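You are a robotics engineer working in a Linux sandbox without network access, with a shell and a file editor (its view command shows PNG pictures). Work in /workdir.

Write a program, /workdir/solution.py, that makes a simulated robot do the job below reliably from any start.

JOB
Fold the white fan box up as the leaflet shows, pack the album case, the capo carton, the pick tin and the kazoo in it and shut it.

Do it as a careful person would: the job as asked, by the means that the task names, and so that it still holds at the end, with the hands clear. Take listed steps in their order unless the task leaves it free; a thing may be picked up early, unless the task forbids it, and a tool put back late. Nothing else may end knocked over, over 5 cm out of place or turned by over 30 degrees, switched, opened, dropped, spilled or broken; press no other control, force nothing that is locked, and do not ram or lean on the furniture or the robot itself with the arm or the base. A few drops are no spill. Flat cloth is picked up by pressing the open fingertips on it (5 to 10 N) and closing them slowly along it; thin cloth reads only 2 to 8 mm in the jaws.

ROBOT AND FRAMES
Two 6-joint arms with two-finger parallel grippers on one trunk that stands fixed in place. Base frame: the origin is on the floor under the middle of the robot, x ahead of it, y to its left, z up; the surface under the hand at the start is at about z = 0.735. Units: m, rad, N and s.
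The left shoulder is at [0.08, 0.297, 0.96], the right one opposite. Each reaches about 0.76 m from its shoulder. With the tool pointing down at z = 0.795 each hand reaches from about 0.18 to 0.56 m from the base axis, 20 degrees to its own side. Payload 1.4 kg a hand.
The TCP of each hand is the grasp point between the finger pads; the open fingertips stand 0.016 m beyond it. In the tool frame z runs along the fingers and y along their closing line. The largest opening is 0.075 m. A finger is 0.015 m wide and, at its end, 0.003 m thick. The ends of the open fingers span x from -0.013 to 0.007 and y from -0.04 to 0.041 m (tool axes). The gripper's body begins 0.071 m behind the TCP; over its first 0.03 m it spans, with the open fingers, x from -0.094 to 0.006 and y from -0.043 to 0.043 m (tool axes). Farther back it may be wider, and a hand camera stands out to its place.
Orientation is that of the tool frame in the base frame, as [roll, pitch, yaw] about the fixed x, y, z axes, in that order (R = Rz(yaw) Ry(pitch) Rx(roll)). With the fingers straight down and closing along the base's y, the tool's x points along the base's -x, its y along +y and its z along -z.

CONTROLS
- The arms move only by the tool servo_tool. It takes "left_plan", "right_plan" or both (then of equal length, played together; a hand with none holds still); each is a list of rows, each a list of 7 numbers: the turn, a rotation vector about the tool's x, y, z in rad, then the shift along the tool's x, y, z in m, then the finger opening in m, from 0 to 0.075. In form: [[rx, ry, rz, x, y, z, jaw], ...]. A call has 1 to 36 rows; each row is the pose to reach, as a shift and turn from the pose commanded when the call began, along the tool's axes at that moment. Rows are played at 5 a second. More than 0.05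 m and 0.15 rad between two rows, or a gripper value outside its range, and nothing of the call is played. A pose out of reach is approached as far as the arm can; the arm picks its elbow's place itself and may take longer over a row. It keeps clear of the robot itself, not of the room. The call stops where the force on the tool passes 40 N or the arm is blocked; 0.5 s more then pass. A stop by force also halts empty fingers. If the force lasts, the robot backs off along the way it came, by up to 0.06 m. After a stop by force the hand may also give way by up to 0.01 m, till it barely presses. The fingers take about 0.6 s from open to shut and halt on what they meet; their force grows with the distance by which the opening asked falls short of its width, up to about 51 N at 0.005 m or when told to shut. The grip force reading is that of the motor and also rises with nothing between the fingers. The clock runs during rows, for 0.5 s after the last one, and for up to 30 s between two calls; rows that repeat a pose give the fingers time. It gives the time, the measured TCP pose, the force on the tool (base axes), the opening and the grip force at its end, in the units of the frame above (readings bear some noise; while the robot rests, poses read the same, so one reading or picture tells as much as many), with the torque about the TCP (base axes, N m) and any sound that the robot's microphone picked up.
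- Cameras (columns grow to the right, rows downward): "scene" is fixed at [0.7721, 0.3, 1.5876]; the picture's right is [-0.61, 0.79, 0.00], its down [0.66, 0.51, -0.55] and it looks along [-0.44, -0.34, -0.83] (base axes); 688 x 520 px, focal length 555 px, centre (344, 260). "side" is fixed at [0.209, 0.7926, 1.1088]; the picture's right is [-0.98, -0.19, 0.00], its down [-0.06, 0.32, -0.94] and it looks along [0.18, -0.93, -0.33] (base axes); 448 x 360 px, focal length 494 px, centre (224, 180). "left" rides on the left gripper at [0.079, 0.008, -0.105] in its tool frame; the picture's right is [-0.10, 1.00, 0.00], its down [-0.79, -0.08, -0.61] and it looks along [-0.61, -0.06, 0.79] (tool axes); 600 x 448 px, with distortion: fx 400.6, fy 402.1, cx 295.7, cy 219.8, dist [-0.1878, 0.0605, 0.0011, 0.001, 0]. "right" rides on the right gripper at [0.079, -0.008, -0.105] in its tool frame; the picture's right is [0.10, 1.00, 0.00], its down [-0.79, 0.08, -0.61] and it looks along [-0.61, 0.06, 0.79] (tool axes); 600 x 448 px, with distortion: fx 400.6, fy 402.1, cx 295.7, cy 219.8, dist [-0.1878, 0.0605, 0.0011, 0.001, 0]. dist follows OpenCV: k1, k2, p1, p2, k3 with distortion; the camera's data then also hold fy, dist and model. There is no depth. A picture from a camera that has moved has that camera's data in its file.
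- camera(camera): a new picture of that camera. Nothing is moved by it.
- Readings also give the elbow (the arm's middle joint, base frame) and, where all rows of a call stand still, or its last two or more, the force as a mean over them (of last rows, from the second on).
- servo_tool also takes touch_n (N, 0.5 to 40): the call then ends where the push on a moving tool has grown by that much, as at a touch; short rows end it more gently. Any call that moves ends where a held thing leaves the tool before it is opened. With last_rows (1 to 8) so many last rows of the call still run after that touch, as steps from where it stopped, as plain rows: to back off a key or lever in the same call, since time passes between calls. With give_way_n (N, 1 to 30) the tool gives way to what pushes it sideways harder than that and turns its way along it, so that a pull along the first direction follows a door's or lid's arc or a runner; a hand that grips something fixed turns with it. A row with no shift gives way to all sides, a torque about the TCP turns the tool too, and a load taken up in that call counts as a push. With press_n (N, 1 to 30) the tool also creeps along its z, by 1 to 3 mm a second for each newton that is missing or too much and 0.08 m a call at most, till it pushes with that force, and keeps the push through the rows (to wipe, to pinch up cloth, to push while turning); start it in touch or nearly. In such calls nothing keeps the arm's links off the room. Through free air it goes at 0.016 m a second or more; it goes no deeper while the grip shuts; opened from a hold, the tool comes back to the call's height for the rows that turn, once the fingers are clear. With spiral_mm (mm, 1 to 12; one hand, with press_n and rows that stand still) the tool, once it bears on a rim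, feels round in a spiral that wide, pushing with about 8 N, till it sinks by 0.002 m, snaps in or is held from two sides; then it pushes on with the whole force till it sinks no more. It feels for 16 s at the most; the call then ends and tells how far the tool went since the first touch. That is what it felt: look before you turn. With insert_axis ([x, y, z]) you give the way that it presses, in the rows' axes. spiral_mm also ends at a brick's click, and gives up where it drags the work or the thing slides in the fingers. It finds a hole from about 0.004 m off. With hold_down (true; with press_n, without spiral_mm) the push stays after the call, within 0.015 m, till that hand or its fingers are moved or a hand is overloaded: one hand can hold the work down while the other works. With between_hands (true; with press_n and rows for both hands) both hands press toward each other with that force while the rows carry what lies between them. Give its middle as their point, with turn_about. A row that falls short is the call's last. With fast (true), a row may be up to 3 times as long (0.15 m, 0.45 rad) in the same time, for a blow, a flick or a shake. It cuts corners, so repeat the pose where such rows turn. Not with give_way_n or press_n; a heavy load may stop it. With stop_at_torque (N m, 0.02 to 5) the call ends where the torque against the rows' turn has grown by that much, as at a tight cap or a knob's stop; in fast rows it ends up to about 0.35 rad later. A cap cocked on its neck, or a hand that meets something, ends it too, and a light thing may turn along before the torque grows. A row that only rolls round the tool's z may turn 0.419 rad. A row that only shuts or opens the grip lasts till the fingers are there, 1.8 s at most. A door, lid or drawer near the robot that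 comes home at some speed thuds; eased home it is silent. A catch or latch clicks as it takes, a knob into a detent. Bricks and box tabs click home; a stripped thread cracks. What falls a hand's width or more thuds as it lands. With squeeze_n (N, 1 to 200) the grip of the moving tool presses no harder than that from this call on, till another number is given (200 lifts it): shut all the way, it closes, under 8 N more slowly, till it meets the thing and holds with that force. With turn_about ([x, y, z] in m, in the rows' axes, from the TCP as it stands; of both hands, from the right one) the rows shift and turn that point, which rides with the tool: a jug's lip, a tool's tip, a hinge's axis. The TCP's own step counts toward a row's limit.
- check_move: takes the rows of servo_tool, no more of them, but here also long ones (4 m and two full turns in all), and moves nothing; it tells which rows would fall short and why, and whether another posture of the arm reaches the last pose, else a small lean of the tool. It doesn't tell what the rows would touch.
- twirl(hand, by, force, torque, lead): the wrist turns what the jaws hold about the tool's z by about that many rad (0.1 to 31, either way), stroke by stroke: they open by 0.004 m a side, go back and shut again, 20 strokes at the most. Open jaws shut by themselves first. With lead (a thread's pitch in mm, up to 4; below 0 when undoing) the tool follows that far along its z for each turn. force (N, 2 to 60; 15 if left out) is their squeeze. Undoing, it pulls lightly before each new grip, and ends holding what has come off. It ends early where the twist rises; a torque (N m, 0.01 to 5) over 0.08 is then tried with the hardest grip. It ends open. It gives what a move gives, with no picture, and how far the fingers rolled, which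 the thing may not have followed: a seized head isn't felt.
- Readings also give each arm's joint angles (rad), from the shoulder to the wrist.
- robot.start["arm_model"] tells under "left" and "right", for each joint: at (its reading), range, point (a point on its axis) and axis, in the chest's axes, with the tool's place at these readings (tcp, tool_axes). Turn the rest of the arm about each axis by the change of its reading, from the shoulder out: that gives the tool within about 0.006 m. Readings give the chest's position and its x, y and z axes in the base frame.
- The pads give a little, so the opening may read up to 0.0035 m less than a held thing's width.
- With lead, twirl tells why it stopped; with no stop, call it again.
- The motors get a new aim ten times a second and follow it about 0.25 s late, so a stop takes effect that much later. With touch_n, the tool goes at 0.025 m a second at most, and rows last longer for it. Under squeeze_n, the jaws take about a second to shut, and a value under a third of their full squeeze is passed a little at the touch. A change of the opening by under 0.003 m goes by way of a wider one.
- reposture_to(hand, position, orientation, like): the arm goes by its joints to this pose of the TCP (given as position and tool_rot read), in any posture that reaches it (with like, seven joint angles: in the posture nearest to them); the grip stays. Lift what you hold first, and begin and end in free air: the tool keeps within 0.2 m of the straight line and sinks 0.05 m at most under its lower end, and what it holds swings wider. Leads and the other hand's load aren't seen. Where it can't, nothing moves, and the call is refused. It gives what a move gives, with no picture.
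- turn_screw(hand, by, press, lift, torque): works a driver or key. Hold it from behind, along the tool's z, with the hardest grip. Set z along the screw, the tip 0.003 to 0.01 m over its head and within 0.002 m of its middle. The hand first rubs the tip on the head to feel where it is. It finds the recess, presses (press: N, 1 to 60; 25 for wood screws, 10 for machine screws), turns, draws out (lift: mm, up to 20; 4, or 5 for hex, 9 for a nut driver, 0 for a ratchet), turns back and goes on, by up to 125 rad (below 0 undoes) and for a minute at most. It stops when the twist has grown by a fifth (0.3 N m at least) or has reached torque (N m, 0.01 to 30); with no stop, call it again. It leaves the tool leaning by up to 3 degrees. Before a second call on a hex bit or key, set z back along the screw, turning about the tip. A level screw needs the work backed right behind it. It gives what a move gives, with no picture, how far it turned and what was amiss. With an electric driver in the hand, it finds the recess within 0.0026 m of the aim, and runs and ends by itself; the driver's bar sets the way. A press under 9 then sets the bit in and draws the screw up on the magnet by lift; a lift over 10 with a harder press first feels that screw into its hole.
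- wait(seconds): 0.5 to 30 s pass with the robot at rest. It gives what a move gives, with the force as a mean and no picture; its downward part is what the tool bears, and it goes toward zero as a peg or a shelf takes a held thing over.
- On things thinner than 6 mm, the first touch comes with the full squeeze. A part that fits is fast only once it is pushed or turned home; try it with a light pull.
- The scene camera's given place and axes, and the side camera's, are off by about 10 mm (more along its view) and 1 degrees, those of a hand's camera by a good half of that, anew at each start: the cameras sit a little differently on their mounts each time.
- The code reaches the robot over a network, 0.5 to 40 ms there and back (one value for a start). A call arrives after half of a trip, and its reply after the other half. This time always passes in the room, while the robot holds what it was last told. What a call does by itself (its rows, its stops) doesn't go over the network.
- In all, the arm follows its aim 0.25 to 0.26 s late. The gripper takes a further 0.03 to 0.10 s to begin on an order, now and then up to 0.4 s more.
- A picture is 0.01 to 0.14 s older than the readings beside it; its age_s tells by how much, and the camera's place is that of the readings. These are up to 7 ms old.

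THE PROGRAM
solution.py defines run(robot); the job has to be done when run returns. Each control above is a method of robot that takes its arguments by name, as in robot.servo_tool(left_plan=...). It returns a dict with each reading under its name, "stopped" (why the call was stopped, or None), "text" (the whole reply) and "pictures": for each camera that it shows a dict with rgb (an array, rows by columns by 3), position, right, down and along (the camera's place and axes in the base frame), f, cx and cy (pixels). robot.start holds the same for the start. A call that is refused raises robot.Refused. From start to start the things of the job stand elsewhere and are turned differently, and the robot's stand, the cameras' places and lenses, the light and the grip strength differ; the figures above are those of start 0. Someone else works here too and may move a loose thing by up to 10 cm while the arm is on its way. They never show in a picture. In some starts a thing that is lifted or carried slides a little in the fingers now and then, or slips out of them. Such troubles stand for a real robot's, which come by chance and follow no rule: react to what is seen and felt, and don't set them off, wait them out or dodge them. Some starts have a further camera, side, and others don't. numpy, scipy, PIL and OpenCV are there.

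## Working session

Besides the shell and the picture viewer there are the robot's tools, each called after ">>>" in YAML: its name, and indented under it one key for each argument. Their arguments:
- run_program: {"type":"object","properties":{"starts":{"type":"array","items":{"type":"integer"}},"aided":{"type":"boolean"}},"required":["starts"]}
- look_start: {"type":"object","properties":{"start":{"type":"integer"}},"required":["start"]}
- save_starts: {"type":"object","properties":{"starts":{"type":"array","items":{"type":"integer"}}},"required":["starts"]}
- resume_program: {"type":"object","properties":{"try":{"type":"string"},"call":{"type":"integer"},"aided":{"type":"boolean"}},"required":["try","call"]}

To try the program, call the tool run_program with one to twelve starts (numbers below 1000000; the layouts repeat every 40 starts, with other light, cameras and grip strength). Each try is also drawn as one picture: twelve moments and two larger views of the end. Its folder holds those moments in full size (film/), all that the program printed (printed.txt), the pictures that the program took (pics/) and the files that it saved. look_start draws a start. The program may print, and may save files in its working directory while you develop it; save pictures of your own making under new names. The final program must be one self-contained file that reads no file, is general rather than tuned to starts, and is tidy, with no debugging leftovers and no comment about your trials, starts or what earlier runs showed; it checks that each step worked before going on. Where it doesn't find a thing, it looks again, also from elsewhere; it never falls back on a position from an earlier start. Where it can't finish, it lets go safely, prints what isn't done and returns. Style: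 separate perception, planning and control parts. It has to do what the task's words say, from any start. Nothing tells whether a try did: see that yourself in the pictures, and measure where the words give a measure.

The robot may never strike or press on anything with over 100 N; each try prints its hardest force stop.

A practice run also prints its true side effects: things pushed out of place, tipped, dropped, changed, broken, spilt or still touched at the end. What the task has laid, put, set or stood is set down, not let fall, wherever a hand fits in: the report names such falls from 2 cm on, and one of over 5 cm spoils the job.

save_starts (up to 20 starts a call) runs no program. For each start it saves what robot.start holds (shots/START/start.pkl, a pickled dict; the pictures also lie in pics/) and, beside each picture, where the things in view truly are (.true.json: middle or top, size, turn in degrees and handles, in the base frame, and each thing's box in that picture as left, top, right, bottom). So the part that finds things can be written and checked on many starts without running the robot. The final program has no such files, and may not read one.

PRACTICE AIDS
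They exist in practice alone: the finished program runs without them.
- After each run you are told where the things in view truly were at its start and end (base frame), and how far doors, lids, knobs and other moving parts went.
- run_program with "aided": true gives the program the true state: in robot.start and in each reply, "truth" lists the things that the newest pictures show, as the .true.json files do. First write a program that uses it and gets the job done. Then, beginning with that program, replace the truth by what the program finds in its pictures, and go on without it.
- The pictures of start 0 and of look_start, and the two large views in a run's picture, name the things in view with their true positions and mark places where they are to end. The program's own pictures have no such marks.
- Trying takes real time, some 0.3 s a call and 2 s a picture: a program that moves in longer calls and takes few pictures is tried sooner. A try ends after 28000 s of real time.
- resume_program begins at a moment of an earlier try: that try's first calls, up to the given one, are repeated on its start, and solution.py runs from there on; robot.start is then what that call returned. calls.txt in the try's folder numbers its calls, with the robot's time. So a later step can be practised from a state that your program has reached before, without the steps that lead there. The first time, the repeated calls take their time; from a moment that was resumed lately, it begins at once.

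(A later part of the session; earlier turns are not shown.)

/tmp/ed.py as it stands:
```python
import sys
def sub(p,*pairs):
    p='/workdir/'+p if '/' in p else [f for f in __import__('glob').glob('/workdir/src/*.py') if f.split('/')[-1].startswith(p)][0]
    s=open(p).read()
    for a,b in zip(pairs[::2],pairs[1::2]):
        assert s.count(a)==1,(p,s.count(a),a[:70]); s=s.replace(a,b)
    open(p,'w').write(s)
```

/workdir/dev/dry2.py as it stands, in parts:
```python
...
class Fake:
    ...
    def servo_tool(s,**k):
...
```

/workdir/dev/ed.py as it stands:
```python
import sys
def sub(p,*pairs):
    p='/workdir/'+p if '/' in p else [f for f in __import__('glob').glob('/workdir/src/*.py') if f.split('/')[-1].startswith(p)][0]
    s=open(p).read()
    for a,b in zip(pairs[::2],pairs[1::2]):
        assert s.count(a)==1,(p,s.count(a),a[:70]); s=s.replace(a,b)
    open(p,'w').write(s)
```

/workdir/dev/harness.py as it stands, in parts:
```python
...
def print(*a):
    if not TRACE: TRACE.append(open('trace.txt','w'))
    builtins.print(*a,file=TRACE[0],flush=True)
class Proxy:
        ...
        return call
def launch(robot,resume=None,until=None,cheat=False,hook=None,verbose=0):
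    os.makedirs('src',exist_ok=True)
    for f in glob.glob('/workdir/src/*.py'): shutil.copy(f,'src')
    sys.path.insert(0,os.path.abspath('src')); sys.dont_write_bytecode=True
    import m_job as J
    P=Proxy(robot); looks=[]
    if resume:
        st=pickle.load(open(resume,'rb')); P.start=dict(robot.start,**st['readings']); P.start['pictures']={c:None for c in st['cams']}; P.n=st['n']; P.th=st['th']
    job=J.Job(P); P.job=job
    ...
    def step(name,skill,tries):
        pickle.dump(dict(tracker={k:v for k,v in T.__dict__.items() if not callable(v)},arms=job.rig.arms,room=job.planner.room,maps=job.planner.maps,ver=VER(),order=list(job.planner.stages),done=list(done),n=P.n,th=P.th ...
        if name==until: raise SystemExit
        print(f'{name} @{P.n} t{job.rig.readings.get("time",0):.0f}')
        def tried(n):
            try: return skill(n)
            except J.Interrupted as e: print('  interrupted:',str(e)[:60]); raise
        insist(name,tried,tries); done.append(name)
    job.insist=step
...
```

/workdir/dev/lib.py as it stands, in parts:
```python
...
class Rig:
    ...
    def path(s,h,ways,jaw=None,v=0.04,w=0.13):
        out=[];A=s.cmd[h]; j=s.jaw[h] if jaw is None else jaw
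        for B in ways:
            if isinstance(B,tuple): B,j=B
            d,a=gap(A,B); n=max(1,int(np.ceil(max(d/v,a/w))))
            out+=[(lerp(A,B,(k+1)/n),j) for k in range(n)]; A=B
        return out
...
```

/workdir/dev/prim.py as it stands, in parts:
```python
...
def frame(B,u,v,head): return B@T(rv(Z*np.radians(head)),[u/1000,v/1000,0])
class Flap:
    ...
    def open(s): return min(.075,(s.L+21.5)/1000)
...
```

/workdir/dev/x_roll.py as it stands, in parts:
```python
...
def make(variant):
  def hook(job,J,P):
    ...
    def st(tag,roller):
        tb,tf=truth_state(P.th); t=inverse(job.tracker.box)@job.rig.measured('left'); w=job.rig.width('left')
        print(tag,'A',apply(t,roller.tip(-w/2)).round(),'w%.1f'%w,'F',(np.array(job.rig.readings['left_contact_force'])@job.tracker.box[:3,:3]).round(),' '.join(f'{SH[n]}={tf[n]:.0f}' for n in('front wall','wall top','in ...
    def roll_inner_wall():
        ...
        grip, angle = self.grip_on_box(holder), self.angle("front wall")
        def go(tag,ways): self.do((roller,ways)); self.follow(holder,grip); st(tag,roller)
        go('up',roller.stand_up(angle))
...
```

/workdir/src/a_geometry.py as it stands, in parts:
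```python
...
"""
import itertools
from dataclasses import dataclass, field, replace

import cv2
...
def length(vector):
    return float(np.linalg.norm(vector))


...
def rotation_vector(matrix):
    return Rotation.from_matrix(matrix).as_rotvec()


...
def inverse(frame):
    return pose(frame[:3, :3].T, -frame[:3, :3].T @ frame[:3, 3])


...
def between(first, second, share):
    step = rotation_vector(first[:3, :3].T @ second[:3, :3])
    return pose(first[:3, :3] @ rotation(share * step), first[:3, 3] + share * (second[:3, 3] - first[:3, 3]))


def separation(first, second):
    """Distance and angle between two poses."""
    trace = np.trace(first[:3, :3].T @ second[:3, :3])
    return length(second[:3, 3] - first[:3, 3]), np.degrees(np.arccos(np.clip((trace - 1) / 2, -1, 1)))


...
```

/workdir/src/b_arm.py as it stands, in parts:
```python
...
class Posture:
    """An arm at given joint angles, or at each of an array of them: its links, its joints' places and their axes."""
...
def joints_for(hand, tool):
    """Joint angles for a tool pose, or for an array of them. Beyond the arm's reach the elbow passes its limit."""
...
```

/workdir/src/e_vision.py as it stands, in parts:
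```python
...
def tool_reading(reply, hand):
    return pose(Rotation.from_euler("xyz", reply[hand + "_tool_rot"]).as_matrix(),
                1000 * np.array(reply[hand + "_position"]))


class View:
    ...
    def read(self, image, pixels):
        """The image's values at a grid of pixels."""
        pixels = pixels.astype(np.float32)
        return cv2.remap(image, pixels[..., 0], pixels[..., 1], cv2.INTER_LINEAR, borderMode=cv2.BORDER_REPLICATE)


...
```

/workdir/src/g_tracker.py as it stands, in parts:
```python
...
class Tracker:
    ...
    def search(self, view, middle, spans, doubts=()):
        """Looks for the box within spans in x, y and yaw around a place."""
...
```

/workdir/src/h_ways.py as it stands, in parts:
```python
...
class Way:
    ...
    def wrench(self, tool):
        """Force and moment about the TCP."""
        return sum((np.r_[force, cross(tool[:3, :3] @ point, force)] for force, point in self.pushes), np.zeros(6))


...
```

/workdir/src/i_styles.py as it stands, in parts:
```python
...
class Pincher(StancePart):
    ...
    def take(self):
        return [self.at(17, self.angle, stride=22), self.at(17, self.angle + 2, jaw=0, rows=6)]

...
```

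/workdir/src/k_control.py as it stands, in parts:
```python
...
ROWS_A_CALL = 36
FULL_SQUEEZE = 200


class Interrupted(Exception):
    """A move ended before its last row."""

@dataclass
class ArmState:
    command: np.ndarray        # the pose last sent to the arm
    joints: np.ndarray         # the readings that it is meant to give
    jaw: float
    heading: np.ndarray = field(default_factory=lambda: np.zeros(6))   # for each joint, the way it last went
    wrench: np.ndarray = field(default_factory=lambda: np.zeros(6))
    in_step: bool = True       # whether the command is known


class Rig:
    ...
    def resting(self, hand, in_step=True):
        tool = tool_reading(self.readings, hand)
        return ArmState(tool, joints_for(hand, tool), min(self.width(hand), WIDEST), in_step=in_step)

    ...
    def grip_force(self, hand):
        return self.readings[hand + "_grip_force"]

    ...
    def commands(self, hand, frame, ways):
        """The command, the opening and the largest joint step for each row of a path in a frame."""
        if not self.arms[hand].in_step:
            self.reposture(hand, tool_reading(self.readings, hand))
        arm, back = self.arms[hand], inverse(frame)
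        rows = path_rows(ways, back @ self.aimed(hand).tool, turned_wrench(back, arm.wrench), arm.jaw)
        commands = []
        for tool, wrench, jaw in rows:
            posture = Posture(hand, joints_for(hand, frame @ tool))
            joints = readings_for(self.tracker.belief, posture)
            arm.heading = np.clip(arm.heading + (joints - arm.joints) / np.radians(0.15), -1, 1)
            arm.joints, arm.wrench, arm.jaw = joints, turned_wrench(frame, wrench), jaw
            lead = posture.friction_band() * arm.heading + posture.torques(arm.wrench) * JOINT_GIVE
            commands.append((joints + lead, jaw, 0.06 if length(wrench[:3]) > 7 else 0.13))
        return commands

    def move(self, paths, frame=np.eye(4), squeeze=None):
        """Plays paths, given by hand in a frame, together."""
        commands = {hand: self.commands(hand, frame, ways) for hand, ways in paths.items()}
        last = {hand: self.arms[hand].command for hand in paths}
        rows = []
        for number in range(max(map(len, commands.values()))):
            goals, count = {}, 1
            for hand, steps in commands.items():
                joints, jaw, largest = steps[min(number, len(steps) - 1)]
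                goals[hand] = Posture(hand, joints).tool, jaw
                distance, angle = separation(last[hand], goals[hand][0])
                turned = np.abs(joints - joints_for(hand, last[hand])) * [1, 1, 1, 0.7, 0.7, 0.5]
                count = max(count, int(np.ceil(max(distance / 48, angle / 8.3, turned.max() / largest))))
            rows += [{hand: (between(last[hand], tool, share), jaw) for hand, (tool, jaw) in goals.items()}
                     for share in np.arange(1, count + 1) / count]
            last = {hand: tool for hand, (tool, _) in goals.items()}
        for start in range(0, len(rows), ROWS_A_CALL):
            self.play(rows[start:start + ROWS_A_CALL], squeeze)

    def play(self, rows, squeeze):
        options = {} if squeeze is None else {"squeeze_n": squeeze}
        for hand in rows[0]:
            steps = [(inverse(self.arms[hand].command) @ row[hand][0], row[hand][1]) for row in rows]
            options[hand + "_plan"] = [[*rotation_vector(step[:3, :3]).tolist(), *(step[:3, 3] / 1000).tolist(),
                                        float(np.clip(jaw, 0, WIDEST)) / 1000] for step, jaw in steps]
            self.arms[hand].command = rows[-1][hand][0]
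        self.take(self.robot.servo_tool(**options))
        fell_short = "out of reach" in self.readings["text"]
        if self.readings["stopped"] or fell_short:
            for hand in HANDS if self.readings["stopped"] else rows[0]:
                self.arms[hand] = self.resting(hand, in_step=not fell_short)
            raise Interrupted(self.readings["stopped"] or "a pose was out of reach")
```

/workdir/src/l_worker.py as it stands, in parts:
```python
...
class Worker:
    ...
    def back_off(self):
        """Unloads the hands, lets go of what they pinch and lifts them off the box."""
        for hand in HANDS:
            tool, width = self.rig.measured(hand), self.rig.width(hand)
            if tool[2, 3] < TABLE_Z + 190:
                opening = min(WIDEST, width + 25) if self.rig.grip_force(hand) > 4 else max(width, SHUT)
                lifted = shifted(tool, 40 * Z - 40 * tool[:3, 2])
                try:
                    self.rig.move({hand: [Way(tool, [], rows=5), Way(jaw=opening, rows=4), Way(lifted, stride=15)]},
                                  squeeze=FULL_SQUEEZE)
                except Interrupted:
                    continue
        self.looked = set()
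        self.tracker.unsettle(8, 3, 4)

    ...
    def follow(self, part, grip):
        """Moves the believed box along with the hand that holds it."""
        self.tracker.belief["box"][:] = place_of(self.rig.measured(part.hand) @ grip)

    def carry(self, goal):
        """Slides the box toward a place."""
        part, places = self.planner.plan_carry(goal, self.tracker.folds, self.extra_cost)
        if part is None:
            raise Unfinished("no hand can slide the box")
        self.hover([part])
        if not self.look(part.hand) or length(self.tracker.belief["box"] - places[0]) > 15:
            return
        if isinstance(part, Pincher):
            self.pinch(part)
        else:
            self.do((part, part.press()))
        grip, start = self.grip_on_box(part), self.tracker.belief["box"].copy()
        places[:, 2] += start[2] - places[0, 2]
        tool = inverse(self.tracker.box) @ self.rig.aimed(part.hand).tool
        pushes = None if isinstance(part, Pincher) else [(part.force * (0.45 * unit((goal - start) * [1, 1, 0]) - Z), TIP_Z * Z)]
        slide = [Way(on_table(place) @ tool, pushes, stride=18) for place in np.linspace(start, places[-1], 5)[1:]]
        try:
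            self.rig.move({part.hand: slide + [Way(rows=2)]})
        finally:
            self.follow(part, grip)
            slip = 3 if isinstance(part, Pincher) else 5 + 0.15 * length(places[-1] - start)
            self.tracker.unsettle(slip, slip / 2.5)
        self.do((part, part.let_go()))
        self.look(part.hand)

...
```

```bash
cd /workdir; python dev/lc.py 067_start0 158 176 | cut -c1-330; python dev/lc.py 067_start0 187 196 | cut -c1-330;  python dev/lc.py 067_start0 205 212 | cut -c1-330
```

```text
159 roll_inner_wall:138 t433  L tip[20. 88. 87.] aim[16. 98. 78.] F[-0.  2. -0.] w30.0 g0 R tip[-92. -36.  20.] aim[-91. -35.  22.] F[-5.  1. 10.] w2.4 g51 | [ 420. -144.    4.] e [-2.  3.  1.] ffe=89 FW=88 WT=9 IW=4 
160 roll_inner_wall:138 t435  L tip[17. 60. 72.] aim[16. 75. 71.] F[1. 3. 4.] w30.0 g0 R tip[-92. -36.  20.] aim[-92. -35.  22.] F[-6.  1. 10.] w2.4 g51 | [ 420. -144.    4.] e [-2.  3.  1.] FS=70 ffe=104 FW=90 WT=41 IW=13 
161 roll_inner_wall:138 t439  L tip[16. 56. 58.] aim[16. 68. 55.] F[-1.  2. 13.] w30.0 g0 R tip[-92. -36.  20.] aim[-92. -34.  22.] F[-4.  1. 10.] w2.4 g51 | [ 420. -144.    5.] e [-2.  2.  0.] FS=78 ffe=113 nfe=90 WT=65 IW=9 
162 roll_inner_wall:138 t442  L tip[15. 69.  4.] aim[16. 79. 14.] F[ 1. -4.  1.] w66.2 g1 R tip[-93. -36.  20.] aim[-92. -34.  22.] F[-5.  2. 11.] w2.7 g51 | [ 421. -144.    5.] e [-2.  2.  0.] FS=87 ffe=93 IW=67 
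163 roll_inner_wall:138 t445  L tip[16. 79.  1.] aim[16. 78. 14.] F[-0. -1. -0.] w12.4 g2 R tip[-88. -33.  21.] aim[-92. -34.  22.] F[-1. -0.  2.] w2.4 g51 | [ 423. -140.    6.] e [-5. -2. -1.] ffe=90 IW=111 stopped in row 12 (left hand): the held thing left the tool; the commanded pose is now the measured one
164 insist:230 t449  L tip[ 5. 92. 55.] aim[ 4. 79. 79.] F[ 1.  1. -6.] w13.0 g4 R tip[-87. -20.  26.] aim[-88. -33.  21.] F[-0. -1.  3.] w2.2 g51 | [ 421. -121.    8.] e [ -3. -21.  -3.] WT=57 BW=-3 T=6 
165 insist:230 t452  L tip[ 2. 84. 68.] aim[ 4. 79. 79.] F[ 0. -1. -2.] w13.0 g4 R tip[-87. -46.  96.] aim[-85. -44.  98.] F[-1.  1. -1.] w27.0 g0 | [ 416. -126.    7.] e [  2. -15.  -2.] NS=87 BW=-4 T=8 
169 roll_inner_wall:124 t456  L tip[ 9. 67. 68.] aim[11. 61. 79.] F[ 1.  0. -1.] w13.2 g5 R tip[-115.  -37.   92.] aim[-113.  -35.   93.] F[ 0. -0. -0.] w44.8 g0 | [ 416. -126.    7.] e [-3.  1.  1.]  
170 roll_inner_wall:124 t460  L tip[ -0. 200.  89.] aim[  1. 193.  98.] F[ 1. -2. -2.] w10.3 g41 R tip[-105.  -25.  103.] aim[-113.  -35.   93.] F[-0.  1.  2.] w44.8 g0 | [398.  -8.  14.] e [  14. -117.   -6.] nbe=-3 WT=43 IW=125 BW=-32 T=23 
176 roll_inner_wall:124 t464  L tip[-14. 222. 159.] aim[-13. 221. 161.] F[-0. -0. -1.] w35.1 g0 R tip[-107.  -30.   99.] aim[-113.  -35.   93.] F[ 2. -0.  0.] w44.8 g0 | [397. -19.  11.] e [  16. -106.   -3.] NS=77 nfe=81 nbe=18 FW=52 WT=34 IW=72 BW=-1 T=0 
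188 roll_inner_wall:138 t490  L tip[17. 87. 85.] aim[16. 97. 77.] F[-3.  1. -0.] w30.0 g0 R tip[-93. -41.  14.] aim[-93. -38.  21.] F[-2.  0.  8.] w2.4 g51 | [400. -16.  11.] e [-4.  2.  1.]  
189 roll_inner_wall:138 t492  L tip[12. 55. 74.] aim[16. 75. 71.] F[-1.  1.  2.] w30.0 g0 R tip[-93. -41.  14.] aim[-94. -38.  21.] F[-4.  0.  7.] w2.4 g51 | [401. -16.  11.] e [-5.  2.  1.] ffe=84 FW=55 
190 roll_inner_wall:138 t496  L tip[12. 45. 55.] aim[16. 68. 54.] F[-0. -2. 11.] w29.7 g0 | [401. -16.  11.] e [-5.  2.  1.] FS=91 ffe=101 FW=65 WT=40 IW=80 
191 roll_inner_wall:138 t500  L tip[14. 43. 53.] aim[16. 79. 13.] F[-3. -3. 23.] w65.1 g0 | [401. -16.  11.] e [-5.  2.  1.] ffe=88 FW=54 IW=82 
192 roll_inner_wall:138 t505  L tip[15. 66. 50.] aim[16. 78. 13.] F[-3.  2. 18.] w12.4 g14 | [401. -16.  11.] e [-4.  2.  1.] ffe=93 
193 roll_inner_wall:140 t507  L tip[12. 77. 91.] aim[16. 78. 91.] F[-1. -0. -1.] w29.7 g0 | [401. -16.  11.] e [-4.  2.  1.] FS=78 ffe=79 FW=48 WT=36 IW=72 
194 roll_inner_wall:141 t509  L tip[12. 77. 92.] aim[16. 78. 91.] F[ 0. -1. -1.] w29.7 g0 R tip[-93. -36.  92.] aim[-93. -35.  94.] F[ 1. -0. -1.] w45.6 g0 | [403. -14.  11.] e [-6.  0.  1.] NS=77 nfe=81 
206 roll_inner_wall:138 t523  L tip[-5. 87. 87.] aim[-4. 98. 78.] F[-1.  1. -0.] w30.2 g0 R tip[-95. -38.  16.] aim[-96. -35.  22.] F[-5.  1.  9.] w2.4 g51 | [407. -13.  11.] e [-3.  2.  1.]  
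207 roll_inner_wall:138 t525  L tip[-12.  54.  77.] aim[-4. 75. 71.] F[-3.  2.  2.] w30.2 g0 | [407. -13.  11.] e [-2.  2.  1.] ffe=84 FW=52 
208 roll_inner_wall:138 t529  L tip[-13.  43.  57.] aim[-4. 68. 55.] F[-0. -0. 11.] w29.7 g0 | [407. -13.  11.] e [-2.  2.  1.] FS=91 ffe=107 FW=64 WT=39 IW=82 
209 roll_inner_wall:138 t532  L tip[-9. 38. 55.] aim[-4. 79. 14.] F[-6. -1. 25.] w65.1 g0 | [407. -13.  11.] e [-2.  2.  1.] ffe=88 FW=58 
210 roll_inner_wall:138 t537  L tip[-7. 63. 52.] aim[-4. 78. 14.] F[-6.  1. 21.] w9.2 g0 | [407. -13.  12.] e [-2.  2. -0.] ffe=100 FW=61 WT=37 IW=84 
211 roll_inner_wall:140 t539  L tip[-8. 56. 57.] aim[-4. 78. 92.] F[0. 1. 0.] w30.2 g0 R tip[-96. -38.  16.] aim[-97. -35.  22.] F[-4. -0.  9.] w2.4 g51 | [407. -13.  12.] e [-2.  1. -0.] FS=90 ffe=88 FW=56 
212 insist:230 t540  L tip[-8. 56. 57.] aim[-8. 56. 57.] F[-1.  1.  1.] w30.2 g0 | [407. -13.  12.] e [-2.  1. -0.]  
```

```bash
cd /workdir; PYTHONPATH=dev python - <<'E'
from ed import sub
sub('k_','''    def move(self, paths, frame=np.eye(4), squeeze=None):
        """Plays paths, given by hand in a frame, together."""
        commands = {hand: self.commands(hand, frame, ways) for hand, ways in paths.items()}
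        last = {hand: self.arms[hand].command for hand in paths}
        rows = []
        for number in range(max(map(len, commands.values()))):
            goals, count = {}, 1
            for hand, steps in commands.items():
                joints, jaw, largest = steps[min(number, len(steps) - 1)]
                goals[hand] = Posture(hand, joints).tool, jaw
                distance, angle = separation(last[hand], goals[hand][0])
                turned = np.abs(joints - joints_for(hand, last[hand])) * [1, 1, 1, 0.7, 0.7, 0.5]
                count = max(count, int(np.ceil(max(distance / 48, angle / 8.3, turned.max() / largest))))
            rows += [{hand: (between(last[hand], tool, share), jaw) for hand, (tool, jaw) in goals.items()}
                     for share in np.arange(1, count + 1) / count]
            last = {hand: tool for hand, (tool, _) in goals.items()}
        for start in range(0, len(rows), ROWS_A_CALL):
            self.play(rows[start:start + ROWS_A_CALL], squeeze)

    def play(self, rows, squeeze):
        options = {} if squeeze is None else {"squeeze_n": squeeze}
        for hand in rows[0]:
            steps = [(inverse(self.arms[hand].command) @ row[hand][0], row[hand][1]) for row in rows]
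            options[hand + "_plan"] = [[*rotation_vector(step[:3, :3]).tolist(), *(step[:3, 3] / 1000).tolist(),
                                        float(np.clip(jaw, 0, WIDEST)) / 1000] for step, jaw in steps]
            self.arms[hand].command = rows[-1][hand][0]
        self.take(self.robot.servo_tool(**options))
        fell_short = "out of reach" in self.readings["text"]
        if self.readings["stopped"] or fell_short:
            for hand in HANDS if self.readings["stopped"] else rows[0]:
                self.arms[hand] = self.resting(hand, in_step=not fell_short)
            raise Interrupted(self.readings["stopped"] or "a pose was out of reach")
''','''    def rows_through(self, goals):
        """Rows, each with a command for each hand, that go through the goals in steps that the arms can follow."""
        last, rows = {hand: self.arms[hand].command for hand in goals[0]}, []
        for goal in goals:
            count = 1
            for hand, command in goal.items():
                distance, angle = separation(last[hand], command.tool)
                turned = np.abs(joints_for(hand, command.tool) - joints_for(hand, last[hand])) * [1, 1, 1, 0.7, 0.7, 0.5]
                count = max(count, int(np.ceil(max(distance / 48, angle / 8.3, turned.max() / command.joint_step))))
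            rows += [{hand: replace(command, tool=between(last[hand], command.tool, share)) for hand, command in goal.items()}
                     for share in np.arange(1, count + 1) / count]
            last = {hand: command.tool for hand, command in goal.items()}
        return rows

    def move(self, paths, frame=np.eye(4), squeeze=None, holding=False):
        """Plays paths, given by hand in a frame, together. Unless holding, it goes on where card leaves the fingers."""
        commands = {hand: self.commands(hand, frame, ways) for hand, ways in paths.items()}
        rows = self.rows_through([{hand: steps[min(number, len(steps) - 1)] for hand, steps in commands.items()}
                                  for number in range(max(map(len, commands.values())))])
        while rows:
            stopped = self.play(rows[:ROWS_A_CALL], squeeze)
            if "out of reach" in self.readings["text"]:
                self.arms.update({hand: self.resting(hand, in_step=False) for hand in (HANDS if stopped else paths)})
                raise Interrupted("a pose was out of reach")
            if not stopped:
                rows = rows[ROWS_A_CALL:]
            elif "left the tool" in stopped and not holding:
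                rows = self.taken_up_again(rows, stopped)
            else:
                self.arms = {hand: self.resting(hand) for hand in HANDS}
                raise Interrupted(stopped)

    def taken_up_again(self, rows, stopped):
        """The rows that a stop has left, for both hands, as it has unloaded both."""
        number = re.search(r"row (\\d+)", stopped)
        still = {hand: Command(arm.command, arm.jaw, LOADED_STEP) for hand, arm in self.arms.items()}
        for hand, arm in self.arms.items():
            arm.command = tool_reading(self.readings, hand)
        first = min(int(number.group(1)) if number else ROWS_A_CALL, len(rows)) - 1
        return self.rows_through([{**still, **row} for row in rows[first:]])

    def play(self, rows, squeeze):
        """Sends rows to the robot, and tells why it stopped, if it did."""
        options = {} if squeeze is None else {"squeeze_n": squeeze}
        for hand in rows[0]:
            steps = [(inverse(self.arms[hand].command) @ row[hand].tool, row[hand].jaw) for row in rows]
            options[hand + "_plan"] = [[*rotation_vector(step[:3, :3]).tolist(), *(step[:3, 3] / 1000).tolist(),
                                        float(np.clip(jaw, 0, WIDEST)) / 1000] for step, jaw in steps]
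            self.arms[hand].command = rows[-1][hand].tool
        self.take(self.robot.servo_tool(**options))
        return self.readings["stopped"]
''','''            commands.append((joints + lead, jaw, 0.06 if length(wrench[:3]) > 7 else 0.13))''',
'''            commands.append(Command(Posture(hand, joints + lead).tool, jaw, LOADED_STEP if length(wrench[:3]) > 7 else FREE_STEP))''',
'''"""The command, the opening and the largest joint step for each row of a path in a frame."""''','''"""The command for each row of a path in a frame."""''',
'''FULL_SQUEEZE = 200
''','''FULL_SQUEEZE = 200
FREE_STEP, LOADED_STEP = 0.13, 0.06
''','''@dataclass
class ArmState:''','''@dataclass
class Command:
    tool: np.ndarray
    jaw: float
    joint_step: float          # the most that a joint may turn in a row on the way there


@dataclass
class ArmState:''')
sub('a_','import itertools\n','import itertools\nimport re\n')
sub('l_','''                opening = min(WIDEST, width + 25) if self.rig.grip_force(hand) > 4 else max(width, SHUT)
''','''                opening = min(WIDEST, width + 25)
''','''self.rig.move({part.hand: slide + [Way(rows=2)]})''','''self.rig.move({part.hand: slide + [Way(rows=2)]}, holding=pushes is None)''')
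import re
p='dev/harness.py'; s=open(p).read()
s=s.replace("def launch(robot,resume=None,until=None,cheat=False,hook=None,verbose=0):","def launch(robot,resume=None,until=None,cheat=False,hook=None,verbose=0,patience=99,calls=9999):")
s=s.replace("""            try: return skill(n)
            except J.Interrupted as e: print('  interrupted:',str(e)[:60]); raise
""","""            count.append(1)
            if len(count)>patience+{'wall':3,'wing':5,'flap':3}.get(n.split()[-1],0)*(n not in('front wall','back wall','inner wall'))+(n=='inner wall') or P.n>calls: print('impatient'); raise SystemExit
            try: return skill(n)
            except J.Interrupted as e: print('  interrupted:',str(e)[:60]); raise
        count=[]
""")
open(p,'w').write(s)
E
cat > solution.py <<'E'
import sys; sys.path.insert(0,'/workdir/dev')
import harness
def run(robot): harness.launch(robot,resume='/workdir/runs/063_start0/inner_wall.pkl',patience=2)
E
python -c "
import sys; sys.path[:0]=['src','dev']; import m_job, harness"
```

```text
(no output)
```

>>> resume_program:
  try: "063_start0"
  call: 152
  aided: true

```text
start 0: the program ran to its end; ended at 525 s after 56 calls; force stops 0; side effects: none; picture: runs/068_start0/film.png
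truly, at the start (base frame, m): white fan box middle [0.335, -0.064, 0.736], turned -172.0 degrees; album case middle [0.357, 0.255, 0.754], turned -84.0 degrees; white fan box inside top [0.335, -0.066, 0.738], turned -172.0 degrees; capo carton middle [0.432, 0.265, 0.755], turned -81.0 degrees; pick tin middle [0.279, 0.245, 0.753], turned -87.0 degrees; kazoo middle [0.501, 0.274, 0.756], turned -86.0 degrees; white fan box right side middle [0.218, -0.081, 0.736], turned to 0.0 degrees (shut 90.0, open 0.0); white fan box front wall middle [0.32, 0.043, 0.736], turned to -0.0 degrees (shut 90.0, open 0.0); white fan box right front ear middle [0.203, 0.026, 0.736], turned to -0.0 degrees (shut 90.0, open 0.0); white fan box wall top middle [0.316, 0.073, 0.736], turned to -0.0 degrees (shut 90.0, open 0.0); white fan box inner wall middle [0.312, 0.102, 0.736], turned to 0.0 degrees (shut 90.0, open 0.0); white fan box right back ear middle [0.233, -0.187, 0.736], turned to 0.0 degrees (shut 90.0, open 0.0); white fan box back wall middle [0.35, -0.171, 0.736], turned to -0.0 degrees (shut 90.0, open 0.0); white fan box left side middle [0.452, -0.048, 0.736], turned to 0.0 degrees (shut 90.0, open 0.0); white fan box left front ear middle [0.437, 0.059, 0.736], turned to -0.0 degrees (shut 90.0, open 0.0); goods board middle [0.39, 0.259, 0.739], turned -82.0 degrees
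truly, at the end (base frame, m): white fan box middle [0.439, -0.136, 0.736], turned -173.0 degrees; album case middle [0.357, 0.255, 0.754], turned -84.0 degrees; white fan box inside top [0.439, -0.137, 0.738], turned -173.0 degrees; capo carton middle [0.432, 0.265, 0.755], turned -81.0 degrees; pick tin middle [0.279, 0.245, 0.753], turned -87.0 degrees; kazoo middle [0.501, 0.274, 0.756], turned -86.0 degrees; white fan box right back ear middle [0.38, -0.226, 0.769], turned to 80.9 degrees (shut 90.0, open 0.0); white fan box inner wall middle [0.422, 0.0, 0.78], turned to 48.5 degrees (shut 90.0, open 0.0); white fan box right side middle [0.342, -0.147, 0.762], turned to 77.0 degrees (shut 90.0, open 0.0); white fan box right front ear middle [0.36, -0.062, 0.769], turned to 80.9 degrees (shut 90.0, open 0.0); white fan box front wall middle [0.426, -0.029, 0.743], turned to 13.5 degrees (shut 90.0, open 0.0); white fan box left front ear middle [0.498, -0.04, 0.768], turned to 70.4 degrees (shut 90.0, open 0.0); white fan box wall top middle [0.422, -0.001, 0.751], turned to 30.2 degrees (shut 90.0, open 0.0); white fan box back wall middle [0.452, -0.243, 0.737], turned to 0.0 degrees (shut 90.0, open 0.0); white fan box left side middle [0.535, -0.124, 0.763], turned to 77.6 degrees (shut 90.0, open 0.0); white fan box left back ear middle [0.517, -0.208, 0.769], turned to 83.7 degrees (shut 90.0, open 0.0)
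truly, parts that move: white fan box right side turns from 90 (shut) to 0 (open) degrees: 0 at the start, 0 to 92 on the way, 77 at the end; white fan box front wall turns from 90 (shut) to 0 (open) degrees: -0 at the start, -0 to 90.5 on the way, 13.5 at the end; white fan box right front ear turns from 90 (shut) to 0 (open) degrees: -0 at the start, -0 to 90 on the way, 80.9 at the end; white fan box wall top turns from 90 (shut) to 0 (open) degrees: -0 at the start, -0 to 68.3 on the way, 30.2 at the end; white fan box inner wall turns from 90 (shut) to 0 (open) degrees: 0 at the start, 0 to 111.7 on the way, 48.5 at the end; white fan box right back ear turns from 90 (shut) to 0 (open) degrees: 0 at the start, 0 to 82.9 on the way, 80.9 at the end; white fan box back wall turns from 90 (shut) to 0 (open) degrees: -0 at the start, -0 to 0.2 on the way, 0 at the end; white fan box left side turns from 90 (shut) to 0 (open) degrees: 0 at the start, 0 to 91.5 on the way, 77.6 at the end
```

```bash
cd /workdir; cat $(ls -d runs/* | tail -1)/trace.txt
```

```text
inner wall @152 t422
 [155] l+r box [ 417 -142    5] e[-2.3  3.1  0.9] FW=46/45 FS=69/69 ffe=78/78 fbe=83/84 NS=75/77 nfe=84/81 nbe=82/83
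   Roller-l(f-1 l18) WallHolder-r(f-1 l33)
 [158] l box [ 418 -142    5] e[-2.   2.4  1.1] NS=90/92 nfe=84/88
  [163] ['roll_inner_wall:138'] stopped in row 13 (left hand): the held thing left the tool; the commanded pose is now the measured one
 [168] l+r box [ 423 -138    7] e[-3.3  2.4  1. ] FW=53/52 WT=41/38 IW=57/62 FS=77/78 ffe=87/78 NS=78/77 nfe=88/81
 [175] l box [ 428 -135    7] e[-3.4  3.1  1.2] NS=90/92
  [181] ['roll_inner_wall:140'] left hand out of reach, approached as far as the arm can: row 1 (row 1: the arm can't take that pose from this posture; short by 0.0 m and 0.07 rad)
  interrupted: a pose was out of reach
 [187] sc+l+r box [ 430 -137    7] e[-2.1  1.1  1.1] FW=64/49 WT=29/39 IW=64/62 ffe=78/78 NS=77/77
 [191] l+r box [ 430 -137    7] e[-2.2  1.1  1.1] WT=32/39 IW=60/62
   Roller-l(f-1 l18) WallHolder-r(f-1 l40)
 [194] l LOST box [ 430 -137    7] e[-8.2  1.1  1.1] NS=90/92 nfe=84/89
 [196] sc+l box [ 436 -136    7] e[-1.8  2.1  1.1] FW=50/49 IW=65/62
 [205] l+r LOST box [ 436 -135    8] e[-2.8  1.1  0.5] FW=92/14 WT=76/30 IW=102/48 FS=87/78 ffe=88/70 NS=88/77 nfe=88/81
 [208] sc+l+r box [ 436 -134    8] e[-2.6  1.8  0.8] FW=67/14 WT=30/30 IW=65/48 FS=79/78 NS=77/77
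impatient
end @ 208
```

```bash
cd /workdir; python dev/lc.py 068_start0 161 168 | cut -c1-330; cat runs/04[4-7]_start0/printed.txt | cut -c1-200; sed -n 1,40p runs/047_start0/solution.py
```

```text
161 roll_inner_wall:138 t439  L tip[16. 57. 58.] aim[16. 68. 55.] F[ 0.  2. 13.] w30.0 g0 R tip[-92. -36.  20.] aim[-91. -35.  22.] F[-4. -1. 10.] w2.4 g51 | [ 420. -144.    4.] e [-2.  2.  1.] FS=78 ffe=114 nfe=90 WT=64 IW=9 
162 roll_inner_wall:138 t442  L tip[16. 70.  8.] aim[16. 79. 14.] F[-0. -2.  2.] w66.2 g1 R tip[-92. -36.  20.] aim[-92. -35.  22.] F[-5.  1. 12.] w2.7 g50 | [ 421. -144.    4.] e [-3.  2.  1.] FS=87 ffe=93 WT=66 IW=69 
163 roll_inner_wall:138 t446  L tip[17. 79.  1.] aim[16. 78. 14.] F[ 1. -0.  0.] w12.7 g2 R tip[-87. -34.  21.] aim[-91. -35.  22.] F[-2. -0.  2.] w2.4 g51 | [ 424. -140.    6.] e [-6. -2. -1.] ffe=90 WT=68 IW=108 stopped in row 13 (left hand): the held thing left the tool; the commanded pose is now the measured one
164 roll_inner_wall:138 t448  L tip[16. 79.  2.] aim[16. 78. 14.] F[ 1. -1. -0.] w8.9 g26 R tip[-88. -36.  20.] aim[-91. -35.  22.] F[-3.  1.  8.] w2.4 g52 | [ 424. -140.    6.] e [-6. -2. -1.] IW=112 
165 roll_inner_wall:140 t450  L tip[14. 78. 91.] aim[16. 78. 92.] F[-1.  2. -1.] w29.7 g0 R tip[-92. -36.  20.] aim[-96. -35.  22.] F[-3.  2. 10.] w2.4 g51 | [ 424. -139.    6.] e [-2.  0.  0.] FS=85 FW=87 WT=53 IW=73 
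166 roll_inner_wall:141 t453  L tip[15. 78. 93.] aim[16. 78. 92.] F[-1. -0. -1.] w29.7 g0 R tip[-95. -37.  93.] aim[-93. -35.  95.] F[ 0. -0. -0.] w45.4 g0 | [ 426. -140.    6.] e [-4.  1.  0.] FS=78 NS=77 ffe=78 nfe=81 FW=52 WT=38 IW=62 
0.0022 [69.7, 108.6, 88.3, 88.9, 89.8]
[69.7, 108.6, 88.3, 91.5, 89.8]
[69.7, 108.4, 89.2, 91.5, 89.8]
2 [97.8 50.2 43. ] [69.7, 108.1, 91.4, 91.5, 89.8]
4 [97.  49.9 43.7] [69.7, 107.9, 91.4, 91.5, 89.8]
7 [94.1 51.5 43.5] [69.8, 107.6, 91.6, 91.6, 89.7]
[69.8, 107.2, 91.2, 91.6, 89.7]
[69.8, 107.2, 91.1, 91.6, 89.7] box 415,-134 y-4 t0 | FW=90 IW=107 LBE=84 LFE=90 LS=91 RBE=82 RFE=90 RS=92 WT=70
MARK locked call 145
([89.7, 70.4, 106.6, 90.8, 91.5], 'tab v 72.1 z 3.5', 'w 30.5', 0.1)
0.015 ([89.7, 70.0, 106.9, 90.6, 91.5], 'tab v 72.0 z 3.5', 'w 15.4', 0.7)
0.012 ([89.7, 69.8, 107.0, 90.4, 91.4], 'tab v 72.0 z 3.6', 'w 11.3', 0.0)
0.0115 ([89.7, 69.8, 107.0, 90.4, 91.3], 'tab v 72.0 z 3.6', 'w 11.3', 0.1)
0.011 ([89.7, 69.8, 107.0, 90.3, 91.3], 'tab v 72.0 z 3.6', 'w 11.3', 0.0)
0.0105 ([89.7, 69.8, 106.9, 90.2, 91.1], 'tab v 71.9 z 3.6', 'w 10.3', 0.1)
0.01 ([89.7, 69.8, 106.9, 90.1, 90.9], 'tab v 71.9 z 3.6', 'w 10.3', 0.1)
0.0095 ([89.7, 69.8, 106.8, 90.0, 90.7], 'tab v 71.8 z 3.6', 'w 10.3', 0.1)
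0.009 ([89.7, 69.8, 106.8, 89.8, 90.5], 'tab v 71.8 z 3.6', 'w 10.3', 0.2)
0.0085 ([89.7, 69.9, 106.7, 89.7, 90.2], 'tab v 71.8 z 3.6', 'w 8.4', 0.1)
0.008 ([89.7, 69.9, 106.6, 89.6, 90.0], 'tab v 71.7 z 3.6', 'w 8.4', 0.1)
0.0075 ([89.6, 69.8, 106.5, 89.4, 89.8], 'tab v 71.5 z 3.6', 'w 8.4', 0.0)
0.007 ([89.6, 69.8, 106.5, 89.3, 89.6], 'tab v 71.5 z 3.6', 'w 8.4', 0.1)
0.006 ([89.6, 69.9, 106.4, 89.2, 89.5], 'tab v 71.5 z 3.6', 'w 5.7', 0.1)
0.004 ([89.6, 69.8, 106.4, 89.1, 89.3], 'tab v 71.4 z 3.6', 'w 3.2', 0.0)
0.008 ([89.6, 69.9, 106.3, 89.0, 89.1], 'tab v 71.4 z 3.6', 'w 8.4', 0.1)
0.009 ([89.6, 69.8, 106.3, 88.8, 88.9], 'tab v 71.3 z 3.6', 'w 8.4', 0.2)
0.0095 ([89.6, 69.8, 106.2, 88.7, 88.7], 'tab v 71.2 z 3.6', 'w 8.4', 0.3)
0.01 ([89.6, 69.8, 106.2, 88.6, 88.5], 'tab v 71.2 z 3.6', 'w 8.4', 0.1)
0.0105 ([89.6, 69.9, 106.1, 88.5, 88.4], 'tab v 71.2 z 3.6', 'w 10.3', 0.0)
0.011 ([89.6, 69.9, 106.0, 88.4, 88.3], 'tab v 71.1 z 3.6', 'w 10.3', 0.0)
0.012 ([89.6, 69.8, 106.0, 88.3, 88.3], 'tab v 71.0 z 3.6', 'w 11.6', 0.0)
0.02 ([89.6, 69.8, 106.0, 88.3, 88.3], 'tab v 71.0 z 3.6', 'w 19.4', 0.0)
MARK locked call 168
89.7 69.8 107.2 91.1 91.6 tab v 72.1 z 3.5 w 30.5 gf 0 fz 1 [-3.2 77.2 11.1]
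MARK around call 150
0.015 89.7 69.8 107.2 91.1 91.6 tab v 72.1 z 3.5 w 15.4 gf 0 fz 1
0.011 89.7 74.3 104.7 88.9 88.7 tab v 73.8 z 2.9 w 11.1 gf 0 fz 1
0.01 89.7 74.8 104.3 88.8 88.5 tab v 73.9 z 2.9 w 10.3 gf 1 fz 1
0.009 89.8 76.4 103.9 88.5 88.5 tab v 75.0 z 2.7 w 9.5 gf 2 fz 1
0.0085 89.8 76.7 103.6 88.6 88.6 tab v 75.0 z 2.6 w 8.6 gf 30 fz 1
0.008 89.8 76.7 103.6 88.6 88.6 tab v 75.0 z 2.6 w 8.6 gf 30 fz 2
0.0075 89.8 76.7 103.6 88.6 88.6 tab v 75.0 z 2.6 w 8.6 gf 30 fz 2
0.007 89.8 76.7 103.6 88.6 88.6 tab v 75.0 z 2.6 w 8.6 gf 30 fz 2
0.0065 89.8 76.7 103.6 88.6 88.6 tab v 75.0 z 2.6 w 8.6 gf 30 fz 2
0.006 89.8 76.7 103.6 88.6 88.6 tab v 75.0 z 2.6 w 8.6 gf 30 fz 2
0.005 89.8 76.7 103.7 88.6 88.6 tab v 75.1 z 2.6 w 8.6 gf 36 fz 2
0.004 89.8 76.7 103.7 88.6 88.6 tab v 75.1 z 2.6 w 8.6 gf 36 fz 2
0.007 89.8 76.7 103.7 88.6 88.6 tab v 75.1 z 2.6 w 8.6 gf 37 fz 2
0.008 89.8 76.7 103.7 88.6 88.6 tab v 75.1 z 2.6 w 8.6 gf 37 fz 2
0.009 89.7 77.6 102.7 88.6 88.6 tab v 74.9 z 2.5 w 9.5 gf 3 fz 1
0.01 89.7 77.6 102.7 88.6 88.6 tab v 74.9 z 2.5 w 9.5 gf 3 fz 2
0.012 89.6 77.4 101.6 88.6 88.6 tab v 73.7 z 2.6 w 12.4 gf 0 fz 1
0.02 89.6 77.4 101.6 88.6 88.6 tab v 73.7 z 2.6 w 20.5 gf 0 fz 0
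MARK locked call 168
  * heard: click, click
press 8 89.6 80.7 98.4 88.7 88.7 tab v 73.8 z 2.2 w 3.0 gf 0 fz 13 [-5.8 77.4 59.8]
press 16 89.6 80.7 98.4 88.7 88.7 tab v 73.8 z 2.2 w 2.7 gf 0 fz 22 [-4.9 78.5 58.8]
press 24 89.5 82.7 96.4 88.8 88.8 tab v 73.7 z 2.0 w 2.7 gf 0 fz 27 [-6.1 78.  55.4]
89.5 83.0 96.2 88.8 88.8 tab v 73.8 z 1.9 w 2.7 gf 0 fz 0
MARK pressed call 177
0.0022 89.5 82.9 96.2 88.8 91.3 tab v 73.7 z 1.9 w 2.7 gf 0 fz -1
89.5 82.9 96.2 88.8 91.5 tab v 73.7 z 1.9 w 2.7 gf 0 fz -1
89.5 82.9 96.2 88.9 91.5 tab v 73.7 z 1.9 w 2.7 gf 0 fz -2
2 [96.9 50.5 42.1] 89.5 82.9 96.2 88.9 91.5 tab v 73.7 z 1.9 w 2.7 gf 0 fz -1
4 [94.  50.9 42.3] 89.5 82.9 96.2 91.1 91.5 tab v 73.7 z 1.9 w 2.7 gf 0 fz -0
7 [92.7 50.1 42.7] 89.5 82.9 96.2 91.5 91.5 tab v 73.7 z 1.9 w 2.7 gf 0 fz 1
89.5 82.9 96.2 91.4 91.5 tab v 73.7 z 1.9 w 2.7 gf 0 fz -0
89.5 82.9 96.2 91.4 91.4 tab v 73.7 z 1.9 w 2.7 gf 0 fz -0 box 415,-135 y-4 t0 | FW=90 IW=96 LBE=84 LFE=90 LS=91 RBE=82 RFE=90 RS=91 WT=83
MARK locked call 195
import sys; sys.path.insert(0,'/workdir/dev')
from prim import *
@guarded
def run(robot,G):
    g=Rig2(robot,'/workdir/runs/046_start0/locked.pkl'); G.append(g); B=g.box(); Rb=B[:3,:3]
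    def A():
        a=[g.ang(k) for k in('front wall','wall top','inner wall','left side','right side')]; c=np.radians(np.cumsum(a[:3]))
        return ' '.join(map(str,a))+' tab v %.1f z %.1f'%(81.5+np.cos(c)@[53,7,53.5],1.5+np.sin(c)@[53,7,53.5])+' w %.1f gf %.0f fz %.0f'%(g.r['left_width']*1000,g.r['left_grip_force'],g.f('left')[2])
    c=Chain(g,B,-18,0); z=c.pa(0)
    c.go([dict(jaw=.03,n=2),c.M(77.5,85,0,z)])
    settle(g,'left',c.M(76,70,0,z),jaw=.002)
    for f in(8,16,24):
        c.go([dict(M=c.M(76,56,0,z),F=[0,0,-f],at=z,n=5)]); print('press',f,A(),g.tip('left',B,z))
    c.go([dict(F=[0,0,0],n=5),c.M(76,90,0,z)]); print(A()); g.mark('pressed')
    g.move(right=[dict(M=wallgrip(B,-1,-40,16,90,33),jaw=0,n=6)],squeeze_n=200); print(g.r['right_width'],A())
    g.move(right=[dict(M=wallgrip(B,-1,-40,16,93,33),F=[0,0,-6],n=3)]); print(A())
    c=Chain(g,B,-20,0); R=c.R(25); p=fp(0,.007); L=lambda u,z:at(B,[u,50,z],R,p)
    settle(g,'left',L(110,85)); g.move(left=[L(110,42),dict(M=L(97,42),n=3)]); print(A())
    for f in(2,4,7):
        g.move(left=[dict(F=Rb@[-f,0,0],n=4)]); g.wait(1); print(f,g.tip('left',B,p),A())
    g.move(left=[dict(M=L(108,42),F=[0,0,0]),L(108,95)]); g.wait(2); print(A())
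    g.move(right=[dict(F=[0,0,0],n=2),dict(jaw=.035,n=3)]); g.wait(2)
    g.cam('scene'); print(A(),g.angles()); g.mem['B']=g.box(); g.mark('locked')
```

```bash
cd /workdir; cat > solution.py <<'E'
import sys; sys.path.insert(0,'/workdir/dev')
import harness,x_roll
def variant(go,r,Way,polar,job):
    roll=r.roll(); go('r45',roll[:3]); go('r90',roll[3:]+[Way(rows=5)])
    f=r.inner_finger; m=lambda z,F,**k: r.way(77.5,z,0,r.tip(),(0,-F),**k)
    go('p',[f(46,54,-3,66,(0,-9),4),f(46,42,0,66,(0,-5),4),Way(rows=2)])
    go('c40',[r.way(66,42,0,r.tip(),(0,-5),jaw=40,rows=5,gliding=True),Way(rows=2)])
    go('c20',[r.way(75,42,0,r.tip(),(0,-5),jaw=20,rows=5,gliding=True),Way(rows=2)])
    go('s30',[m(30,8,rows=4),Way(rows=2)])
    go('s20',[m(20,7,rows=4),Way(rows=2)])
    go('c13',[m(14,5,jaw=13,rows=5,gliding=True),Way(rows=2)])
    go('c9',[m(10,4,jaw=8.5,rows=5,gliding=True),Way(rows=3)])
    go('open',[Way(jaw=14,pushes=[],rows=4)])
    go('open',[Way(jaw=30,rows=3)])
def run(robot): harness.launch(robot,resume='/workdir/runs/063_start0/inner_wall.pkl',hook=x_roll.make(variant))
E
```

```text
(no output)
```

>>> resume_program:
  try: "063_start0"
  call: 152
  aided: true

```text
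start 0: the program ran to its end; ended at 457 s after 20 calls; force stops 0; side effects: fan box inner is still touched; fan box right side is still touched; picture: runs/069_start0/film.png
truly, at the start (base frame, m): white fan box middle [0.335, -0.064, 0.736], turned -172.0 degrees; album case middle [0.357, 0.255, 0.754], turned -84.0 degrees; white fan box inside top [0.335, -0.066, 0.738], turned -172.0 degrees; capo carton middle [0.432, 0.265, 0.755], turned -81.0 degrees; pick tin middle [0.279, 0.245, 0.753], turned -87.0 degrees; kazoo middle [0.501, 0.274, 0.756], turned -86.0 degrees; white fan box right side middle [0.218, -0.081, 0.736], turned to 0.0 degrees (shut 90.0, open 0.0); white fan box front wall middle [0.32, 0.043, 0.736], turned to -0.0 degrees (shut 90.0, open 0.0); white fan box right front ear middle [0.203, 0.026, 0.736], turned to -0.0 degrees (shut 90.0, open 0.0); white fan box wall top middle [0.316, 0.073, 0.736], turned to -0.0 degrees (shut 90.0, open 0.0); white fan box inner wall middle [0.312, 0.102, 0.736], turned to 0.0 degrees (shut 90.0, open 0.0); white fan box right back ear middle [0.233, -0.187, 0.736], turned to 0.0 degrees (shut 90.0, open 0.0); white fan box back wall middle [0.35, -0.171, 0.736], turned to -0.0 degrees (shut 90.0, open 0.0); white fan box left side middle [0.452, -0.048, 0.736], turned to 0.0 degrees (shut 90.0, open 0.0); white fan box left front ear middle [0.437, 0.059, 0.736], turned to -0.0 degrees (shut 90.0, open 0.0); goods board middle [0.39, 0.259, 0.739], turned -82.0 degrees
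truly, at the end (base frame, m): white fan box middle [0.424, -0.142, 0.736], turned -175.0 degrees; album case middle [0.357, 0.255, 0.754], turned -84.0 degrees; capo carton middle [0.432, 0.265, 0.755], turned -81.0 degrees; pick tin middle [0.279, 0.245, 0.753], turned -87.0 degrees; kazoo middle [0.501, 0.274, 0.756], turned -86.0 degrees; white fan box front wall middle [0.417, -0.06, 0.763], turned to 89.2 degrees (shut 90.0, open 0.0); white fan box inner wall middle [0.418, -0.073, 0.767], turned to 98.0 degrees (shut 90.0, open 0.0); white fan box wall top middle [0.417, -0.063, 0.791], turned to 67.0 degrees (shut 90.0, open 0.0); white fan box right side middle [0.334, -0.15, 0.763], turned to 91.7 degrees (shut 90.0, open 0.0); white fan box right back ear middle [0.37, -0.229, 0.762], turned to 82.8 degrees (shut 90.0, open 0.0); white fan box left front ear middle [0.48, -0.058, 0.764], turned to 89.5 degrees (shut 90.0, open 0.0); white fan box right front ear middle [0.356, -0.069, 0.762], turned to 89.6 degrees (shut 90.0, open 0.0); white fan box left side middle [0.516, -0.133, 0.763], turned to 87.9 degrees (shut 90.0, open 0.0); white fan box back wall middle [0.434, -0.249, 0.736], turned to 0.1 degrees (shut 90.0, open 0.0); white fan box left back ear middle [0.495, -0.217, 0.764], turned to 83.9 degrees (shut 90.0, open 0.0); white fan box right lid wing middle [0.337, -0.365, 0.737], turned to 0.2 degrees (shut 90.0, open 0.0)
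truly, parts that move: white fan box right side turns from 90 (shut) to 0 (open) degrees: 0 at the start, 0 to 92 on the way, 91.7 at the end; white fan box front wall turns from 90 (shut) to 0 (open) degrees: -0 at the start, -0 to 90.5 on the way, 89.2 at the end; white fan box right front ear turns from 90 (shut) to 0 (open) degrees: -0 at the start, -0 to 90 on the way, 89.6 at the end; white fan box wall top turns from 90 (shut) to 0 (open) degrees: -0 at the start, -0 to 74.5 on the way, 67 at the end; white fan box inner wall turns from 90 (shut) to 0 (open) degrees: 0 at the start, 0 to 110.6 on the way, 98 at the end; white fan box right back ear turns from 90 (shut) to 0 (open) degrees: 0 at the start, 0 to 82.9 on the way, 82.8 at the end; white fan box back wall turns from 90 (shut) to 0 (open) degrees: -0 at the start, -0 to 0.1 on the way, 0.1 at the end; white fan box left side turns from 90 (shut) to 0 (open) degrees: 0 at the start, 0 to 89.8 on the way, 87.9 at the end
```

```bash
cd /workdir; cat $(ls -d runs/* | tail -1)/trace.txt
```

```text
inner wall @152 t422
 [155] l+r box [ 417 -142    5] e[-2.3  3.1  1. ] FW=46/45 FS=69/69 ffe=78/78 fbe=83/84 NS=75/77 nfe=84/81 nbe=82/83
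   Roller-l(f-1 l18) WallHolder-r(f-1 l33)
 [158] l box [ 419 -141    5] e[-1.5  2.1  1.4] NS=90/92 nfe=84/88
up A [13. 76. 92.] w30.0 F [-2.  2.  1.] FW=88 WT=8 IW=4 FS=69 ffe=89 NS=92 nfe=90
r45 A [11. 47. 77.] w30.0 F [-1.  4.  4.] FW=90 WT=42 IW=13 FS=70 ffe=104 NS=92 nfe=90
r90 A [12. 39. 65.] w30.0 F [-0.  1. 13.] FW=90 WT=64 IW=10 FS=78 ffe=114 NS=92 nfe=90
p A [12. 30. 45.] w66.2 F [-1.  0.  4.] FW=90 WT=67 IW=34 FS=89 ffe=111 NS=92 nfe=90
c40 A [11. 38. 43.] w40.8 F [-0.  1.  6.] FW=90 WT=67 IW=40 FS=90 ffe=106 NS=92 nfe=90
  [165] ['lock_front:149'] stopped in row 7 (left hand): the held thing left the tool; the commanded pose is now the measured one
c20 A [16. 61. 44.] w20.0 F [-0. -1.  3.] FW=90 WT=70 IW=63 FS=88 ffe=92 NS=92 nfe=90
s30 A [12. 61. 20.] w20.3 F [ 0. -1.  5.] FW=90 WT=74 IW=88 FS=88 ffe=91 NS=92 nfe=90
s20 A [ 8. 63.  4.] w20.0 F [ 0. -1.  2.] FW=90 WT=74 IW=95 FS=88 ffe=91 NS=92 nfe=90
c13 A [ 6. 69. -1.] w12.7 F [ 1. -1.  2.] FW=90 WT=70 IW=106 FS=88 ffe=90 NS=92 nfe=90
c9 A [ 7. 73. -1.] w8.9 F [ 0. -2.  4.] FW=90 WT=70 IW=111 FS=88 ffe=90 NS=92 nfe=90
open A [ 7. 72. -0.] w13.8 F [ 2. -3.  2.] FW=90 WT=69 IW=109 FS=88 ffe=90 NS=92 nfe=90
open A [ 7. 60. -0.] w30.0 F [ 0. -2.  0.] FW=89 WT=67 IW=98 FS=88 ffe=90 NS=92 nfe=90
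end @ 172
```

```bash
cd /workdir; sed -i 's/def go(tag,ways): self.do((roller,ways));/def go(tag,ways,squeeze=None): self.do((roller,ways),squeeze=squeeze);/' dev/x_roll.py; sed -i 's/{tf\[n\]:.0f}/{tf[n]:.1f}/' dev/x_roll.py; sed -i "s/'w%.1f'%w,/'w%.1f g%.0f'%(w,job.rig.grip_force('left')),/" dev/x_roll.py
cat > solution.py <<'E'
import sys; sys.path.insert(0,'/workdir/dev')
import harness,x_roll
def variant(go,r,Way,polar,job):
    roll=r.roll(); go('r45',roll[:3]); go('r90',roll[3:]+[Way(rows=5)])
    f=r.inner_finger; m=lambda z,F,**k: r.way(77.5,z,0,r.tip(),(0,-F),**k)
    go('p',[f(46,54,-3,66,(0,-9),4),f(46,42,0,66,(0,-5),4),Way(rows=2)])
    go('c20',[r.way(75,42,0,r.tip(),(0,-5),jaw=20,rows=10,gliding=True),Way(rows=2)])
    go('sq',[m(42,4,jaw=0,rows=8)],11)
    go('s',[m(36,10,rows=4),Way(rows=1)])
    go('s',[m(30,13,rows=4),Way(rows=1)])
    go('s',[m(22,14,rows=4),Way(rows=1)])
    go('s',[m(14,14,rows=4),Way(rows=1)])
    go('s',[m(8,15,rows=4),Way(rows=1)])
    go('open',[Way(jaw=14,pushes=[],rows=4)],200)
    go('open',[Way(jaw=30,rows=3)])
def run(robot): harness.launch(robot,resume='/workdir/runs/063_start0/inner_wall.pkl',hook=x_roll.make(variant))
E
```

```text
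(no output)
```

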